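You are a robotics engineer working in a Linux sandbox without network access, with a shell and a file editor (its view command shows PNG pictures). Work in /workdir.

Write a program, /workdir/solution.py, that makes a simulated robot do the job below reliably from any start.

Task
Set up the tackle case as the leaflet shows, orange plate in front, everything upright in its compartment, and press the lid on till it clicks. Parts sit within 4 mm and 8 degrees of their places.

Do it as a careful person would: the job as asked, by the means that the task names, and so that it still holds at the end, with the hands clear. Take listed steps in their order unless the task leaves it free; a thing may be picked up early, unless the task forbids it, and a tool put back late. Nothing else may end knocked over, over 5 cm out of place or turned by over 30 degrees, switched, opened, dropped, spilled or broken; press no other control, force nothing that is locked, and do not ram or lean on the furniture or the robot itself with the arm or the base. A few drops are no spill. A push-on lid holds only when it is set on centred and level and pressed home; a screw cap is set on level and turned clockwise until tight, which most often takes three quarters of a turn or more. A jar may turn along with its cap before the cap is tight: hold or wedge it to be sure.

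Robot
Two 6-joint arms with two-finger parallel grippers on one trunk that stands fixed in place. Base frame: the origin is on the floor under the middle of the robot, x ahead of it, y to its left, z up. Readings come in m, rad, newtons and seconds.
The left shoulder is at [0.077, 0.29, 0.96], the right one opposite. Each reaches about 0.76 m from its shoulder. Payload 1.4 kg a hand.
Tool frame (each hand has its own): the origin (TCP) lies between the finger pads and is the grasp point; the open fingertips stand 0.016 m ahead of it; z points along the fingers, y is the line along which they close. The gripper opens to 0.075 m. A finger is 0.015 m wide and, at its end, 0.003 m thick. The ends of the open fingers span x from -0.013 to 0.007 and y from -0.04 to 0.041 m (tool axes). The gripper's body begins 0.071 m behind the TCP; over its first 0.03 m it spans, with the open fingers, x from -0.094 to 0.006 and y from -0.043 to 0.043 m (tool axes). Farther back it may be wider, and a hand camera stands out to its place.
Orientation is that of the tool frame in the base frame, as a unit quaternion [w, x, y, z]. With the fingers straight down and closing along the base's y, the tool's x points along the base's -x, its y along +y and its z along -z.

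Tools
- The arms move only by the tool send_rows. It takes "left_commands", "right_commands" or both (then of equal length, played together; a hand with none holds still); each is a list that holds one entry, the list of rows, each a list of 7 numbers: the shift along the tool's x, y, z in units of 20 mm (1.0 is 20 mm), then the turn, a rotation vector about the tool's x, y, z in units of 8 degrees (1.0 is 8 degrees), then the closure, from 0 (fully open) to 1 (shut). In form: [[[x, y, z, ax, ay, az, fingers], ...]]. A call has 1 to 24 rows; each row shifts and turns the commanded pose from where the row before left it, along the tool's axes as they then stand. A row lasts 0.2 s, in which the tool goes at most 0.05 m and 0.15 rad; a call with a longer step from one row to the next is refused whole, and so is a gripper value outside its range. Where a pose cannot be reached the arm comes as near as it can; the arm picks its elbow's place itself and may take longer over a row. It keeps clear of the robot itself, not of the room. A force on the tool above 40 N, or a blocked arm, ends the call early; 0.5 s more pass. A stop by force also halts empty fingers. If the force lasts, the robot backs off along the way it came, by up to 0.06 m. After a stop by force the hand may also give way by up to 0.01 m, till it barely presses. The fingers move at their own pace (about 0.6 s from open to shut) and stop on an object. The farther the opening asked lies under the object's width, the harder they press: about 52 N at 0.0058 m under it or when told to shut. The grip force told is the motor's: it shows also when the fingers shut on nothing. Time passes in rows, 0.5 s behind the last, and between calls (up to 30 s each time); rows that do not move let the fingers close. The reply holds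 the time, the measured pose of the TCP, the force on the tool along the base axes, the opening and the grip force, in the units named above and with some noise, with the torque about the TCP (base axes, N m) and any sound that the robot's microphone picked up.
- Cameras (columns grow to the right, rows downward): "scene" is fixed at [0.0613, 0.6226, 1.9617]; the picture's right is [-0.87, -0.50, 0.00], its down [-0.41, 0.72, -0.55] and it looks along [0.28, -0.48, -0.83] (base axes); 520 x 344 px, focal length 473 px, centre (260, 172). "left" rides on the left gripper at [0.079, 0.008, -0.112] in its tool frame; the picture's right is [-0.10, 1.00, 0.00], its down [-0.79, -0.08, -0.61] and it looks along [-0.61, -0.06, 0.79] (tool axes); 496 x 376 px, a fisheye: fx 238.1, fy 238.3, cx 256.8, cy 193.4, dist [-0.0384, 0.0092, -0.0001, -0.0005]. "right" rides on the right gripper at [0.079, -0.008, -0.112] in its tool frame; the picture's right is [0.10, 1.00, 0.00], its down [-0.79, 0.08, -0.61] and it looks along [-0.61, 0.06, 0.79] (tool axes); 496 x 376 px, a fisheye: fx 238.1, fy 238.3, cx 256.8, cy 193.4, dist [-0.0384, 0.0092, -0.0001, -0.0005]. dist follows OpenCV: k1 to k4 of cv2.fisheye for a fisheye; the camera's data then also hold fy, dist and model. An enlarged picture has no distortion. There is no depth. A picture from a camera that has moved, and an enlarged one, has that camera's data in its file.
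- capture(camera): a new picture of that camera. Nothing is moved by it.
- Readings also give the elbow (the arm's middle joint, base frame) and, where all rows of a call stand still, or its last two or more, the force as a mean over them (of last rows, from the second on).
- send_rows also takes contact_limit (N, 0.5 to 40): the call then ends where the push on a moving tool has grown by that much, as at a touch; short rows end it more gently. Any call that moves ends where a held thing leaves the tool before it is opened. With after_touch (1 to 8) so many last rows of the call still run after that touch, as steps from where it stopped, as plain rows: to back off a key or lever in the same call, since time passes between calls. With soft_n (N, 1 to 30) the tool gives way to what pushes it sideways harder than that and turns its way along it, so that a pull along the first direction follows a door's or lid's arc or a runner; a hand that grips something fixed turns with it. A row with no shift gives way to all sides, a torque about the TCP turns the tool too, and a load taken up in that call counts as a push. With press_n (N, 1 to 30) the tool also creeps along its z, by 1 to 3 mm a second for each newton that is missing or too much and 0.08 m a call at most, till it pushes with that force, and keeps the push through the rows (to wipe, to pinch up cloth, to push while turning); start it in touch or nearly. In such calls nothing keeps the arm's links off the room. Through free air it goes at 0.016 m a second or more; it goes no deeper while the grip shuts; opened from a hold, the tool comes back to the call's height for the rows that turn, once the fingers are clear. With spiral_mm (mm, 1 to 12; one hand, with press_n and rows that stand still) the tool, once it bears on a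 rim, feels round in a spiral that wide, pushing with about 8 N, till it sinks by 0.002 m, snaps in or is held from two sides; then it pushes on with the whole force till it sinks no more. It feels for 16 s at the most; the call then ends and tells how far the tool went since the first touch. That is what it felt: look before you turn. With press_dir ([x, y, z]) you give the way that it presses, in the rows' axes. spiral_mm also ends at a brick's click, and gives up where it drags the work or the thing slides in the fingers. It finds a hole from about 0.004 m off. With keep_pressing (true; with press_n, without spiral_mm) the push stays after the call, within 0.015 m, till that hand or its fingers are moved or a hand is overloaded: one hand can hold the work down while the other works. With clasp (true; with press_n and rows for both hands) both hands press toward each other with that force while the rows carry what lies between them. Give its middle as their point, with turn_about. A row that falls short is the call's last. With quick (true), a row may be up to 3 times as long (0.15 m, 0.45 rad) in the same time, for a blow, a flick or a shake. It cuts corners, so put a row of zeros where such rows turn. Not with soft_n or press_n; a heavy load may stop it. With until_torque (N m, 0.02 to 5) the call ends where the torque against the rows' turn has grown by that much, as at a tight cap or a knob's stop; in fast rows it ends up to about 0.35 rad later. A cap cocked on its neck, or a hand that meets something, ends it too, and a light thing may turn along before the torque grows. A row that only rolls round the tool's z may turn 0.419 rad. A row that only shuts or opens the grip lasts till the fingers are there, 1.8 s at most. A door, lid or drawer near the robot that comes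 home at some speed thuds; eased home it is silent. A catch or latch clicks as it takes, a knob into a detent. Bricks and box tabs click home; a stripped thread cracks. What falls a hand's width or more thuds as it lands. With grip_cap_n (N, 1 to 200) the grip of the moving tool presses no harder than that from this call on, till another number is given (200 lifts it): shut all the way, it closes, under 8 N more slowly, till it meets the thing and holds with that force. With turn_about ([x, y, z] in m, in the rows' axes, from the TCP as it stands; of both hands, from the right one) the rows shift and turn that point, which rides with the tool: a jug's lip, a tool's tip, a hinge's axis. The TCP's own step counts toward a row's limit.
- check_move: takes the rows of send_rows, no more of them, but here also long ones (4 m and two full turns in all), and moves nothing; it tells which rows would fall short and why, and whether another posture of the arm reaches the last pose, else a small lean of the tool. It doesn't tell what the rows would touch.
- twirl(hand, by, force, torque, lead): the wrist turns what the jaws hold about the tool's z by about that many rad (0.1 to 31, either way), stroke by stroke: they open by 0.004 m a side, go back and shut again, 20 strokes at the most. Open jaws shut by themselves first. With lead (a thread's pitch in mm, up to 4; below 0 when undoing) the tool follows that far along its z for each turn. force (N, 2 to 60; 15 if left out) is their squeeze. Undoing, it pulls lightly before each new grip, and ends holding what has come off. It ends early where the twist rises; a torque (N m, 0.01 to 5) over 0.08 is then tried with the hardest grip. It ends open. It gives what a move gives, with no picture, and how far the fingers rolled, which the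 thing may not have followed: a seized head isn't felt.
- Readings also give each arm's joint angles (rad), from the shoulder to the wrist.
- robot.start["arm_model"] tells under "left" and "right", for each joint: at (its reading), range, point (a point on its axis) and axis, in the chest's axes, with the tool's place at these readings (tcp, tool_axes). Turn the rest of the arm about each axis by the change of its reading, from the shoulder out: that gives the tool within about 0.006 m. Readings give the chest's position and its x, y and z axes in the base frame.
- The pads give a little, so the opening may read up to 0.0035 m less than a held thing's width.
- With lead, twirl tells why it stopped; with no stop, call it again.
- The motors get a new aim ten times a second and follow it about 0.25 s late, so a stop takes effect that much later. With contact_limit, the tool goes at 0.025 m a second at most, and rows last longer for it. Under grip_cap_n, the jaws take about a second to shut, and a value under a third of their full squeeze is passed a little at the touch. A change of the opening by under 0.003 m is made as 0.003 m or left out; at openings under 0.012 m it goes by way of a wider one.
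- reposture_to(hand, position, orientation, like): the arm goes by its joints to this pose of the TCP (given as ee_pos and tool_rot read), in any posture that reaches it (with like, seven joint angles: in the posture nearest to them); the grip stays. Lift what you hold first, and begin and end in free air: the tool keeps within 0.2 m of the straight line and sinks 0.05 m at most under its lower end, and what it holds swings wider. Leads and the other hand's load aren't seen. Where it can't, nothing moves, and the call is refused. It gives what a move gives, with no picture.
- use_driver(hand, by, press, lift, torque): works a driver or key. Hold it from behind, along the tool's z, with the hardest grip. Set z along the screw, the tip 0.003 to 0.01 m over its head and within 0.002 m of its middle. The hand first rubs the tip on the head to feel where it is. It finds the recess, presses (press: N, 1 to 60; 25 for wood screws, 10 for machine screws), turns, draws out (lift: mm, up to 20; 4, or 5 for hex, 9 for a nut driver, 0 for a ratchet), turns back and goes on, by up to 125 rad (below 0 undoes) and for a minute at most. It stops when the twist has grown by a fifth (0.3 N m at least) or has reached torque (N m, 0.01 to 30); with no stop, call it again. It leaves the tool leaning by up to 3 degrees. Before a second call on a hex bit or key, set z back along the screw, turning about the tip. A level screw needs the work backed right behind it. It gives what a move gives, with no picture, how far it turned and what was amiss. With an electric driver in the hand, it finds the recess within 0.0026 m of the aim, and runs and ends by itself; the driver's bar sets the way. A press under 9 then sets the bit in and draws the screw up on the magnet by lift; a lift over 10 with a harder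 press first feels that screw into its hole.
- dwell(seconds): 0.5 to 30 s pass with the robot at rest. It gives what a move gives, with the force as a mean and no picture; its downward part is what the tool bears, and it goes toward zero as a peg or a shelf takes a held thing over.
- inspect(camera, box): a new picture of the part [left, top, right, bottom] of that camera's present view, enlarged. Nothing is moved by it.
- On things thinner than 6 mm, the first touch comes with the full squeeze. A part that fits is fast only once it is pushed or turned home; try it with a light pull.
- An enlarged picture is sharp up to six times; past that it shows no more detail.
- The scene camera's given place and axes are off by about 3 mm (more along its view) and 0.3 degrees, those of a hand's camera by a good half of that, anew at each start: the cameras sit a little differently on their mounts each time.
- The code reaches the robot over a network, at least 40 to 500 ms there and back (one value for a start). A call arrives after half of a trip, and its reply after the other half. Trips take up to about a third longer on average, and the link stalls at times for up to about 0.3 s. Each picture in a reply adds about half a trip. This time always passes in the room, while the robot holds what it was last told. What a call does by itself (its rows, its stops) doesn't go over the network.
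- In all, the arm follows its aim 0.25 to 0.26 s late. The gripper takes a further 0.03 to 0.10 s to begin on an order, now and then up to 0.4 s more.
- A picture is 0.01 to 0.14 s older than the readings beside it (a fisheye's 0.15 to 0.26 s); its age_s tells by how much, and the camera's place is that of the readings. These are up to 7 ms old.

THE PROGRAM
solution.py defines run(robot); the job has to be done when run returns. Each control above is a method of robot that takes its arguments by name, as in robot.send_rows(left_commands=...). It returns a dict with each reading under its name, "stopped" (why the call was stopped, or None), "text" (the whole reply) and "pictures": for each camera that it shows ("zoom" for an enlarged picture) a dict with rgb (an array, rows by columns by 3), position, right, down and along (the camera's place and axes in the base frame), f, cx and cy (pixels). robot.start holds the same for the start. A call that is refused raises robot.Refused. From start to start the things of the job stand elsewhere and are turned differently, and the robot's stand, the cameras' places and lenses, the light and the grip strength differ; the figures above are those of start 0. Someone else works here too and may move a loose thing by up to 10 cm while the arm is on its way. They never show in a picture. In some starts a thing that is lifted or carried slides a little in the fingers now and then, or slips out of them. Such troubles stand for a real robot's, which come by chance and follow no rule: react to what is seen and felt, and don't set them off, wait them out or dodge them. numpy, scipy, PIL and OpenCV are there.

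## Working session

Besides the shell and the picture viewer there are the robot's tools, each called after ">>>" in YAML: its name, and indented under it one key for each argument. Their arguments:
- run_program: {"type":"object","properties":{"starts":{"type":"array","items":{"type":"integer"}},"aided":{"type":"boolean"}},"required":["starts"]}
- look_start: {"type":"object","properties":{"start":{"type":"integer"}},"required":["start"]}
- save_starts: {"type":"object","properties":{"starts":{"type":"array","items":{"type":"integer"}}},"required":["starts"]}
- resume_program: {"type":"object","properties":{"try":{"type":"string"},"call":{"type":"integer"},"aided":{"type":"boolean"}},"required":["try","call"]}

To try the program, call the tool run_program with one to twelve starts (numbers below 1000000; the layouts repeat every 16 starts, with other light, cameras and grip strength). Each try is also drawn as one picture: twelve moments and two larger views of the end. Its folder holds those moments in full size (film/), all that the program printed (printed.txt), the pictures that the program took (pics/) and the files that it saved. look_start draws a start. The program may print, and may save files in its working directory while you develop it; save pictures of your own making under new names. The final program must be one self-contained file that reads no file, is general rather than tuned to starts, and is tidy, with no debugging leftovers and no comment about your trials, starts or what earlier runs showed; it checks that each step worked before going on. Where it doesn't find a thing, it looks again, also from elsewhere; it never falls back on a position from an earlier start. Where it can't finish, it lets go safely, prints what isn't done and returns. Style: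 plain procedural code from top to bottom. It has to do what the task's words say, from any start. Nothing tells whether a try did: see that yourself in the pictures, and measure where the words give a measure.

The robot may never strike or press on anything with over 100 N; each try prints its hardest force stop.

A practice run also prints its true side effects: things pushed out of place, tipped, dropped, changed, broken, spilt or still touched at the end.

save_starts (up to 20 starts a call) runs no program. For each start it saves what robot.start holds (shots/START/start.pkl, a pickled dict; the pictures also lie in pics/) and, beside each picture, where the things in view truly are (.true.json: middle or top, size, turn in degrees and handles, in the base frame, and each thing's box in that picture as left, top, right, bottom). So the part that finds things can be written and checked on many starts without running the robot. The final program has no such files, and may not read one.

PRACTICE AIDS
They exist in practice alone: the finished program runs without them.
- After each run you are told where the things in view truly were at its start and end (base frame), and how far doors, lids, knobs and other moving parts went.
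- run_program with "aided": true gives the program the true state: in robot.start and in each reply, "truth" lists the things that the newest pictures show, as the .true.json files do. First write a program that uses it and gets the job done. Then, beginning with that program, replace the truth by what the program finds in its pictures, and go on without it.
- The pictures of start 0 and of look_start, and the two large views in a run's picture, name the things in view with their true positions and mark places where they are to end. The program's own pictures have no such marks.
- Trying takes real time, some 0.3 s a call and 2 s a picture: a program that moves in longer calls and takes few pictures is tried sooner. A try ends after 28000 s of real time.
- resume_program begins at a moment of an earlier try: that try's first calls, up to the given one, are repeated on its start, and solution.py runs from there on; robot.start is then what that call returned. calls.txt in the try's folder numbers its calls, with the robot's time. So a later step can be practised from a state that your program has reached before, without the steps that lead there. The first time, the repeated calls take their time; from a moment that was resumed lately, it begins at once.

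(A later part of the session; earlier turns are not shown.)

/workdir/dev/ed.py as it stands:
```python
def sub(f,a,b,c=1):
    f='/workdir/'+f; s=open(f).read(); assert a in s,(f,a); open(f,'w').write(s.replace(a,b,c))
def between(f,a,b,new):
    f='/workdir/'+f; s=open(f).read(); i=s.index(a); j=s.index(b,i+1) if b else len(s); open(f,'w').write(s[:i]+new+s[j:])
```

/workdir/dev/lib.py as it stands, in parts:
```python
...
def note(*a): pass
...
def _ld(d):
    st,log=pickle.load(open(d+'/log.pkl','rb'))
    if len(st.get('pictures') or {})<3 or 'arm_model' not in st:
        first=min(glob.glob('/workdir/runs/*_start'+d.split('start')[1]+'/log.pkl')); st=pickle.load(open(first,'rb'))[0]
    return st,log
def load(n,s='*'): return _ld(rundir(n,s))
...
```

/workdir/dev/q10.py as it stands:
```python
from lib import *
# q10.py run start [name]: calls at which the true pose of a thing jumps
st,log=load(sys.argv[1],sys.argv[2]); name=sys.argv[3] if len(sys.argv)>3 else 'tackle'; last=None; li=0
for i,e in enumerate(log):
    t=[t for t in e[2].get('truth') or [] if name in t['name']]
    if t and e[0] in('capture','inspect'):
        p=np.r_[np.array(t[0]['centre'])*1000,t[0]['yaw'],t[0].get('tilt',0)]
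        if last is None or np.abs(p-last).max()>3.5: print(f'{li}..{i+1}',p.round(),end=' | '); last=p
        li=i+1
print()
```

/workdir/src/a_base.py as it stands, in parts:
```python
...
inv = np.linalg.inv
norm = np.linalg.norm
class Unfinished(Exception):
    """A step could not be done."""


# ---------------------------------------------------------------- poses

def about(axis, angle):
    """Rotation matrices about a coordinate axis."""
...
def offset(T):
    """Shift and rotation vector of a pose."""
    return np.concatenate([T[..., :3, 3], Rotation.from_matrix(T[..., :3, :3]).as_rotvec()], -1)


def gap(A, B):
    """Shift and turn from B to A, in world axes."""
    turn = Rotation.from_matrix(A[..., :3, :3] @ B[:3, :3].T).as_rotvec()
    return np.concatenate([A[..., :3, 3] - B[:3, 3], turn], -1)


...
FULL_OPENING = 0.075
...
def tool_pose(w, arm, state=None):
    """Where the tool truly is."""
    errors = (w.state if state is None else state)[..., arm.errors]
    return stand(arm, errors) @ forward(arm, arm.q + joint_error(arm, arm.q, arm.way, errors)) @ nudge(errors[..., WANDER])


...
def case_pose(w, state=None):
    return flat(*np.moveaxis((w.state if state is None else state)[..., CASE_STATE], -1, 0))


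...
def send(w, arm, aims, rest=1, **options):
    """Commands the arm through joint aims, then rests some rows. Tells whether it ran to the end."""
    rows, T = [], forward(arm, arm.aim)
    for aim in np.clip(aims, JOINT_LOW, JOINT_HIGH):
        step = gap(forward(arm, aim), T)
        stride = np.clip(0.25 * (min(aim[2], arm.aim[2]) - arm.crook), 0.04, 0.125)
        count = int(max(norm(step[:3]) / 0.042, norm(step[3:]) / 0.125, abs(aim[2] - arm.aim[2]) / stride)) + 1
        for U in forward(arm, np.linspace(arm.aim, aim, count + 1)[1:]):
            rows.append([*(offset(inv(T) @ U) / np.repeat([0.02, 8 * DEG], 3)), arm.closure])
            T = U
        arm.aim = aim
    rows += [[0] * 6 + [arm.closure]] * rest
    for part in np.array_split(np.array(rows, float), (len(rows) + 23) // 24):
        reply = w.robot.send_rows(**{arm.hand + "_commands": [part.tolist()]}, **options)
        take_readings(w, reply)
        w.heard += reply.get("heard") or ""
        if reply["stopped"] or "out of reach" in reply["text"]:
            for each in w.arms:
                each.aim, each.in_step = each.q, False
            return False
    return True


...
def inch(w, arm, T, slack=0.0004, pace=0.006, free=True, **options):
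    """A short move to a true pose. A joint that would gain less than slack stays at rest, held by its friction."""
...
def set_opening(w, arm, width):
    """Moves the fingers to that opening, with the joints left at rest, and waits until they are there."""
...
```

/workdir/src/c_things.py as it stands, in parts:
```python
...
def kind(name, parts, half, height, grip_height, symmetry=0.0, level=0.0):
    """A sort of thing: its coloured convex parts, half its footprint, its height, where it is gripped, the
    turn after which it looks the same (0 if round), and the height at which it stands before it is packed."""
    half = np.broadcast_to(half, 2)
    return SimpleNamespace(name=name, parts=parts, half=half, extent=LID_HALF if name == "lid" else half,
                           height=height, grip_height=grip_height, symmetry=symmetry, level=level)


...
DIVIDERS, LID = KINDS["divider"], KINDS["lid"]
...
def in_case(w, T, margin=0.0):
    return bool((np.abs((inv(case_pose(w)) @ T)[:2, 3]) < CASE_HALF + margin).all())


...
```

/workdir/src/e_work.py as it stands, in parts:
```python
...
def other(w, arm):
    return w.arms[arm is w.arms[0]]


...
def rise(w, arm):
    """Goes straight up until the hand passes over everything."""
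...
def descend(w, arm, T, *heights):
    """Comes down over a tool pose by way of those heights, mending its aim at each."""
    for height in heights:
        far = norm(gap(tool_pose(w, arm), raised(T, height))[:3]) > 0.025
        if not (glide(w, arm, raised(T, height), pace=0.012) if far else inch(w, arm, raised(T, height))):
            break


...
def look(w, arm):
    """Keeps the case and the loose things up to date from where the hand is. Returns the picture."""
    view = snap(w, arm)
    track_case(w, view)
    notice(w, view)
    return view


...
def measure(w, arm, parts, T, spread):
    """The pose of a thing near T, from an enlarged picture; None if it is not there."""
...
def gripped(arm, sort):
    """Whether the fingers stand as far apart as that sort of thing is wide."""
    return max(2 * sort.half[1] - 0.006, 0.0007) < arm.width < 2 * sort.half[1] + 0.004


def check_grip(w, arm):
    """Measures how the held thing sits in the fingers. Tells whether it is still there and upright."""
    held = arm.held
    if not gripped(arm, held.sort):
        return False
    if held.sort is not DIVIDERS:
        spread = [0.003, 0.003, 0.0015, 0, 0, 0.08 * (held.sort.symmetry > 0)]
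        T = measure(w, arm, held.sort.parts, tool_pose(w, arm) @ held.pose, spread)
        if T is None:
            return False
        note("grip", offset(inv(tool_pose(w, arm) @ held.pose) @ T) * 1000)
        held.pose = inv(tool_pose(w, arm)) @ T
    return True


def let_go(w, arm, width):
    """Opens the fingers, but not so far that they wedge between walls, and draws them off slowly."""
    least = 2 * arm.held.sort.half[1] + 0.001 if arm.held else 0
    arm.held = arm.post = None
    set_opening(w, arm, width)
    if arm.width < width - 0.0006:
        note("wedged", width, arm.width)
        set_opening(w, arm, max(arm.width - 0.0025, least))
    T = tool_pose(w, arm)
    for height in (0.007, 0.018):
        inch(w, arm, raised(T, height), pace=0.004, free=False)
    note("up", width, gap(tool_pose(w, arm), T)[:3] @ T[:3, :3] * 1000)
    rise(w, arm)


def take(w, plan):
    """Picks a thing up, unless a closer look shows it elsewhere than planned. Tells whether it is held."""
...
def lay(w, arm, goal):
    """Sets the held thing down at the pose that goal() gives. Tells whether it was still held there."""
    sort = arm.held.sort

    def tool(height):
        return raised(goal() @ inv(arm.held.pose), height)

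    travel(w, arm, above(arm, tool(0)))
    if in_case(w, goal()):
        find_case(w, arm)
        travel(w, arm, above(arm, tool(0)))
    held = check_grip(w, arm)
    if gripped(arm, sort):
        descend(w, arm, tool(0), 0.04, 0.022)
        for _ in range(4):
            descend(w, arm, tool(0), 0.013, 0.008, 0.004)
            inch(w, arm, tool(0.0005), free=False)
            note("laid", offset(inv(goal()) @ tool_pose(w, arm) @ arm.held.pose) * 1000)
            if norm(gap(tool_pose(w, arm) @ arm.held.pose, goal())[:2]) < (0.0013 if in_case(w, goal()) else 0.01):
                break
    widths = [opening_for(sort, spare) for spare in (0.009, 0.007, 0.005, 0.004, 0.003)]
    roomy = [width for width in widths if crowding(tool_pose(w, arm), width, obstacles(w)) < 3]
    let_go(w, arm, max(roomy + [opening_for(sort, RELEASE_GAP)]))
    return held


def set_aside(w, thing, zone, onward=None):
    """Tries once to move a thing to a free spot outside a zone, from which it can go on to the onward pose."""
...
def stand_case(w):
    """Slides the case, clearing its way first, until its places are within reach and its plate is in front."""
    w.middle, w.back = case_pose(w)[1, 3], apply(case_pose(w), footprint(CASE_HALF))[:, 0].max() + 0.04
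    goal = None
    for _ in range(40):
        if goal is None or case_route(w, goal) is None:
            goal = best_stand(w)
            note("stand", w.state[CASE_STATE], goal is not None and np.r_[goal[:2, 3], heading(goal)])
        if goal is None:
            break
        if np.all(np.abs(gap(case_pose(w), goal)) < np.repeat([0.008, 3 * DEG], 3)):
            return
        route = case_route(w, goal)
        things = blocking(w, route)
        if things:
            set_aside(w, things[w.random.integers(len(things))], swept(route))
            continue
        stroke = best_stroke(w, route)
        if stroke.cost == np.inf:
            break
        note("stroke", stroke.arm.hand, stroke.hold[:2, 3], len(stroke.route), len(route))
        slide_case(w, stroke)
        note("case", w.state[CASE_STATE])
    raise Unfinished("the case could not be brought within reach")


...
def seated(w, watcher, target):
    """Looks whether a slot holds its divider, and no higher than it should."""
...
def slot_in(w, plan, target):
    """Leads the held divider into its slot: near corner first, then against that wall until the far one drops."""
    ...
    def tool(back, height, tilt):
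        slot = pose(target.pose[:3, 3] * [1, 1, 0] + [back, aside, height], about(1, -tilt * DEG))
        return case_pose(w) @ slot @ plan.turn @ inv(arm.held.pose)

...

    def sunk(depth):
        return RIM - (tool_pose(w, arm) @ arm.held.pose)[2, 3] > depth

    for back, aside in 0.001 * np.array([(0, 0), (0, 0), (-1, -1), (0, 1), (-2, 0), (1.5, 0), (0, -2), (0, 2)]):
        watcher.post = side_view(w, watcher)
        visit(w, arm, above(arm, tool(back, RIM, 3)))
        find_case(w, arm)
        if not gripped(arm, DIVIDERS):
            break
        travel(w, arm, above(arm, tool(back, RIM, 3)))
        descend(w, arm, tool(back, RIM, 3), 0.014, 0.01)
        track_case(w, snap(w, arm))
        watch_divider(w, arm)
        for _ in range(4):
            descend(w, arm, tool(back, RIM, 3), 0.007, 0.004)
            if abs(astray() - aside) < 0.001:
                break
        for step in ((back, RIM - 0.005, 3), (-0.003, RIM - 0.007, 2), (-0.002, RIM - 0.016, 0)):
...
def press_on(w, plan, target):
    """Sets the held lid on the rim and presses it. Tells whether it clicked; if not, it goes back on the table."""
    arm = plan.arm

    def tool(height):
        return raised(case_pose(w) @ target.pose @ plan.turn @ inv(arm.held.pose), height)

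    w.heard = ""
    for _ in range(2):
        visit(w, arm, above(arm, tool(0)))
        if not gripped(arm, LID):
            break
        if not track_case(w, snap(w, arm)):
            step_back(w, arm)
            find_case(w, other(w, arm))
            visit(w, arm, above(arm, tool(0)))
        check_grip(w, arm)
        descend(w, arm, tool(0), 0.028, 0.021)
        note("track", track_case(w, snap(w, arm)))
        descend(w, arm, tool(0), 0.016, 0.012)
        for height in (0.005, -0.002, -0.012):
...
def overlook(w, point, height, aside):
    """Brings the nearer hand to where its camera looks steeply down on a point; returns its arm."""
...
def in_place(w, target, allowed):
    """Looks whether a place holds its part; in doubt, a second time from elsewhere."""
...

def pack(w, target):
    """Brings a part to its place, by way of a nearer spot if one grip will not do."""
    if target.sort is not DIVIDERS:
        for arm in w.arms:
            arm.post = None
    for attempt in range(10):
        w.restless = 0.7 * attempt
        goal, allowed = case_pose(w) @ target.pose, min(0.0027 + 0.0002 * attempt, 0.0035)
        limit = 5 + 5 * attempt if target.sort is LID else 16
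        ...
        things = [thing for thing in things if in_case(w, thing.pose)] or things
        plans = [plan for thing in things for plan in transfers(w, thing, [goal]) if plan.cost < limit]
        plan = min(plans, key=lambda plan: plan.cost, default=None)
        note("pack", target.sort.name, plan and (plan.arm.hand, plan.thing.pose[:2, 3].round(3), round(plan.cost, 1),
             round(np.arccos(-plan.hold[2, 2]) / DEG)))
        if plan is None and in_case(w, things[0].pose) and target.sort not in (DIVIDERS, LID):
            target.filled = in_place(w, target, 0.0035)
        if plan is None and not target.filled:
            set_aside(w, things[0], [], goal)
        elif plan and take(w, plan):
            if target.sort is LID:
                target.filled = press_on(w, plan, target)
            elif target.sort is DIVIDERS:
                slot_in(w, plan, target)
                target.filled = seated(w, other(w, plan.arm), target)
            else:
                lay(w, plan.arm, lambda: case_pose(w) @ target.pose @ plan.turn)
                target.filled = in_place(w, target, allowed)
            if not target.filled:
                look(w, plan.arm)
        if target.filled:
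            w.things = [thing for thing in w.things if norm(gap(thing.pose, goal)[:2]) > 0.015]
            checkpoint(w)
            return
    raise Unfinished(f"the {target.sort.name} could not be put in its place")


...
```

View /workdir/v/a.png

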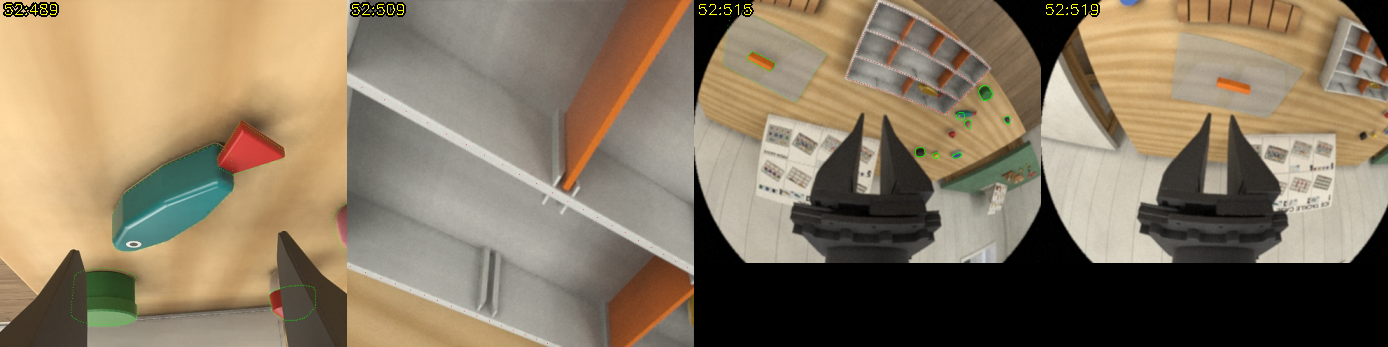

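```bash
cd /workdir; python3 - <<'EOF'
import sys; sys.path.insert(0,'dev')
from ed import *
f='src/a_base.py'
sub(f,'''    """A step could not be done."""
''','''    """A step could not be done."""


class Slipped(Exception):
    """What a hand held has left its fingers."""
''')
sub(f,'''        if reply["stopped"] or "out of reach" in reply["text"]:
            for each in w.arms:
                each.aim, each.in_step = each.q, False
            return False
    return True
''','''        stopped = reply["stopped"] or "out of reach" in reply["text"]
        if stopped:
            for each in w.arms:
                each.aim, each.in_step = each.q, False
        if arm.held and arm.width < arm.held.sort.thinnest:
            raise Slipped
        if stopped:
            return False
    return True
''')
f='src/c_things.py'
sub(f,"height=height, grip_height=grip_height, symmetry=symmetry, level=level)","height=height, grip_height=grip_height, symmetry=symmetry, level=level,\n                           thinnest=max(2 * half[1] - 0.007, 0.0007))")
f='src/e_work.py'
sub(f,"return max(2 * sort.half[1] - 0.006, 0.0007) < arm.width <","return sort.thinnest < arm.width <")
between(f,'def check_grip(w, arm):','def let_go(','''def check_grip(w, arm):
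    """Measures how the held thing sits in the fingers."""
    held = arm.held
    spread = [0.003, 0.003, 0.0015, 0, 0, 0.08 * (held.sort.symmetry > 0)]
    T = measure(w, arm, held.sort.parts, tool_pose(w, arm) @ held.pose, spread)
    if T is not None:
        note("grip", offset(inv(tool_pose(w, arm) @ held.pose) @ T) * 1000)
        held.pose = inv(tool_pose(w, arm)) @ T


def after_slip(w):
    """Clears the hand that has lost its load, and looks where that fell."""
    arm = next(arm for arm in w.arms if arm.held)
    point, arm.held = tool_pose(w, arm)[:2, 3], None
    note("SLIP", tool_pose(w, arm)[:3, 3])
    rise(w, arm)
    set_opening(w, arm, FULL_OPENING)
    for each in w.arms:
        each.post = None
    for height, aside in ((0.2, -0.3), (0.13, 0.2)):
        look(w, overlook(w, point, height, aside))


''')
between(f,'    held = check_grip(w, arm)\n','    widths = [opening_for','''    check_grip(w, arm)
    descend(w, arm, tool(0), 0.04, 0.022)
    for _ in range(4):
        descend(w, arm, tool(0), 0.013, 0.008, 0.004)
        inch(w, arm, tool(0.0005), free=False)
        miss = gap(tool_pose(w, arm) @ arm.held.pose, goal())
        note("laid", miss * 1000)
        if norm(miss[:2]) < (0.0013 if in_case(w, goal()) else 0.01) or miss[2] > 0.006:
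            break
''')
sub(f,"RELEASE_GAP)]))\n    return held\n","RELEASE_GAP)]))\n")
sub(f,"that goal() gives. Tells whether it was still held there.","that goal() gives.")
sub(f,"""        if not gripped(arm, DIVIDERS):
            break
""","")
sub(f,"""        if not gripped(arm, LID):
            break
""","")
sub(f,'''def pack(w, target):''','''def careful(step, w, *details):
    """Does a step in which something is carried; if that slips, sees where it went."""
    try:
        step(w, *details)
    except Slipped:
        after_slip(w)


def put_in(w, plan, target, allowed):
    """Carries out a plan for filling a place, and checks the outcome."""
    if not take(w, plan):
        return
    if target.sort is LID:
        target.filled = press_on(w, plan, target)
    elif target.sort is DIVIDERS:
        slot_in(w, plan, target)
        target.filled = seated(w, other(w, plan.arm), target)
    else:
        lay(w, plan.arm, lambda: case_pose(w) @ target.pose @ plan.turn)
        target.filled = in_place(w, target, allowed)
    if not target.filled:
        look(w, plan.arm)


def pack(w, target):''')
between(f,'            set_aside(w, things[0], [], goal)\n','        if target.filled:\n            w.things','''            careful(set_aside, w, things[0], [], goal)
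        elif plan:
            careful(put_in, w, plan, target, allowed)
''')
sub(f,"            set_aside(w, things[w.random","            careful(set_aside, w, things[w.random")
EOF
dev/mk.sh; cat > /tmp/t.py <<'EOF'
import sys,re; sys.path.insert(0,'/workdir/dev')
from lib import *
for d in sorted(glob.glob('runs/0[23]*_start*')):
    try: N=open(d+'/notes.txt').read()
    except: continue
    if 'left the tool' in N:
        st,log=_ld(d) if 0 else pickle.load(open(d+'/log.pkl','rb'))
        for l in N.split('\n'):
            if 'left the tool' in l:
                i=int(l.split()[0]); h='left' if 'left hand' in l else 'right'; g=[j for j in range(i) if 'grip_cap_n' in log[j][1]]
                print(d[5:],i,'grip no',len(g),'after %.1f s'%(log[i][2]['time']-log[g[-1]][2]['time']),'z',log[i][2][h+'_ee_pos'][2],'w',log[g[-1]][2][h+'_gripper_width'],'t',log[i][2]['time'])
EOF
python3 /tmp/t.py
```

```text
029_start2 60 grip no 1 after 10.9 s z 0.782 w 0.0244 t 111.3
030_start2 757 grip no 23 after 2.1 s z 0.8257 w 0.0136 t 1152.7
035_start52 421 grip no 12 after 3.0 s z 0.8217 w 0.0208 t 626.0
035_start52 494 grip no 14 after 4.0 s z 0.8213 w 0.0204 t 737.8
035_start63 726 grip no 21 after 13.1 s z 0.7878 w 0.0243 t 1119.1
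```

```bash
cd /workdir; wc src/*.py; cat dev/mk.sh; cat dev/hooks.py
```

```text
  360  2006 15070 src/a_base.py
  320  2284 16626 src/b_cam.py
  261  1904 14629 src/c_things.py
  356  2616 19018 src/d_plan.py
  595  3002 24283 src/e_work.py
 1892 11812 89626 total
#!/bin/sh
cd /workdir; cat src/[a-z]_*.py dev/hooks.py "$@" > solution.py; python3 -c "import ast;ast.parse(open('solution.py').read())"


# ================= dev hooks
import pickle, time, traceback
np.set_printoptions(precision=3,suppress=True,linewidth=220)
class Tap:
    def __init__(s,robot): s.r=robot; s.start=robot.start; s.Refused=robot.Refused; s.log=[]; s.w=None; s.truth=robot.start.get('truth'); s.npic=0
    def __getattr__(s,name):
        def f(**k):
            t0=time.time(); r=getattr(s.r,name)(**k); r2=dict(r); r2['wall']=(t0,time.time())
            if r.get('pictures'):
                s.npic+=1; r2['pictures']={c:{**p,'rgb':cv2.imencode('.png',p['rgb'])[1]} for c,p in r['pictures'].items()}
            if 'truth' in r: s.truth=r['truth']
            if r.get('stopped'): note('STOP',r['stopped'])
            for l in r.get('text','').split('\n'):
                if any(x in l for x in('sound','click','thud','hear')): note('TEXT',l)
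            w=s.w
            if w is not None and r.get('pictures'): r2['world']=pickle.dumps(dict(things=[(t.sort.name,t.pose) for t in w.things],filled=[p.filled for p in w.places],held=[a.held and (a.held.sort.name,a.held.pose) for a in w.arms]))
            s.log.append((name,k,r2,None if w is None else dict(state=w.state.copy(),**({'spread':w.spread.copy()} if r.get('pictures') else {}),arms=[{k:getattr(a,k) for k in('q','aim','way','width','cast','closure')} for a in w.arms]))); return r
        return f
    def save(s): pickle.dump((s.start,s.log),open('log.pkl','wb'))
def at(p,yaw=0,lean=0,tip=0): return pose(p,attitude(yaw*DEG,lean*DEG,tip*DEG))
_begin=begin
def begin(robot):
    w=_begin(robot); robot.w=w; return w
_run=globals().get('run')
def run(robot):
    t=TAP[0]=Tap(robot)
    try: (globals().get('exp') or _run)(t)
    except Exception: print(traceback.format_exc()[-1500:])
    finally: t.save(); open('notes.txt','w').write('\n'.join(NOTES))
def tru(robot,name): return [t for t in robot.truth if name in t['name']]
def rel(w,arm,T):
    "thing pose in case frame, mm/deg"
    o=offset(inv(case_pose(w))@T); return np.r_[o[:3]*1000,o[3:]/DEG].round(1)
def quick_cal(w,arms):
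    w.state[CASE_STATE]=[.55,-.05,0]
    for a in w.arms: get_in_step(w,a); glide(w,a,at([.30,.42*a.side,.24],10*a.side,12))
    for a in arms:
        s=a.side; glide(w,a,at([.46,.08*s,.25],-25*s,17)); balance(w,a); vs=[snap(w,a)]; ok=[spot_case(w,vs[0])]
        for yaw,lean,h,dx,dy in((-50*s,22,.17,-.06,.05),(15*s,25,.16,-.08,0),(-20*s,40,.2,0,.04)):
            P=w.state[CASE_STATE]; glide(w,a,at([min(P[0]+dx,.48 if lean<30 else .56),np.clip(P[1]*s+dy,0,1)*s,h],yaw,lean)); vs.append(snap(w,a)); ok.append(track_case(w,vs[-1]))
        seat_camera(w,a,vs); print('cal',ok,w.state[CASE_STATE])
        if a is not arms[-1]: glide(w,a,at([.30,.42*s,.24],10*s,12))
def last(robot): return robot.log[-1][2]
NOTES=[]; TAP=[None]
def note(*a):
    NOTES.append(f"{len(TAP[0].log) if TAP[0] else 0} "+' '.join(np.array2string(x,precision=3 if np.abs(x).max()<1.0 else 1,suppress_small=True) if isinstance(x,np.ndarray) else f'{x:.4g}' if isinstance(x,float) else str(x) for x in a))

import io
class _P(pickle.Pickler):
    def persistent_id(s,o):
        if isinstance(o,Tap): return 'robot'
        if isinstance(o,SimpleNamespace) and KINDS.get(getattr(o,'name',None)) is o: return o.name
def checkpoint(w):
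    n=len(TAP[0].log)+TAP[0].__dict__.get('base',0); _P(open(f'ck{n}.pkl','wb')).dump(w); note('CK',n)
def restore(robot,path):
    u=type('U',(pickle.Unpickler,),{'persistent_load':lambda s,k: robot if k=='robot' else KINDS[k]})
    w=robot.w=u(open(path,'rb')).load(); robot.base=int(path.split('ck')[-1][:-4]); robot.start0=True; return w

def true_case(truth):
    c=[t for t in truth if 'case' in t['name']]
    if not c: return None
    T=flat(*c[0]['centre'][:2],(c[0]['yaw']+90)*DEG)@pose([.0015,0,0]); P=np.array([p.pose[:2,3] for p in leaflet()[:6]])
    D=np.array([t['centre'][:2] for t in truth if t['name']=='divider' and t['centre'][2]<.764]).reshape(-1,2)
    if len(D)>2:
        L=apply(inv(T),np.c_[D,0*D[:,0]])[:,:2]; k=norm(L[:,None]-P,axis=2).argmin(1); P=P[k]
        A=np.zeros((len(D),2,3)); A[:,0,0]=A[:,1,1]=1; A[:,0,2]=-P[:,1]; A[:,1,2]=P[:,0]; A=A.reshape(-1,3)
        x=np.linalg.solve(A.T@A+np.diag([1,1,.005]),A.T@(L-P).ravel()); T=T@flat(*x)
    return T
def true_miss(target,truth=None):
    truth=truth or TAP[0].truth; C=truth and true_case(truth)
    if C is None: return None
    G=C@target.pose; t=min((t for t in truth if target.sort.name.split()[-1] in t['name']),key=lambda t:norm(t['centre'][:2]-G[:2,3]),default=None)
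    if t is None: return None
    o=offset(inv(G)@flat(*t['centre'][:2],t['yaw']*DEG)); return np.r_[o[:2]*1000,o[5]/DEG*(target.sort.symmetry>0),t['tilt']].round(1)
```

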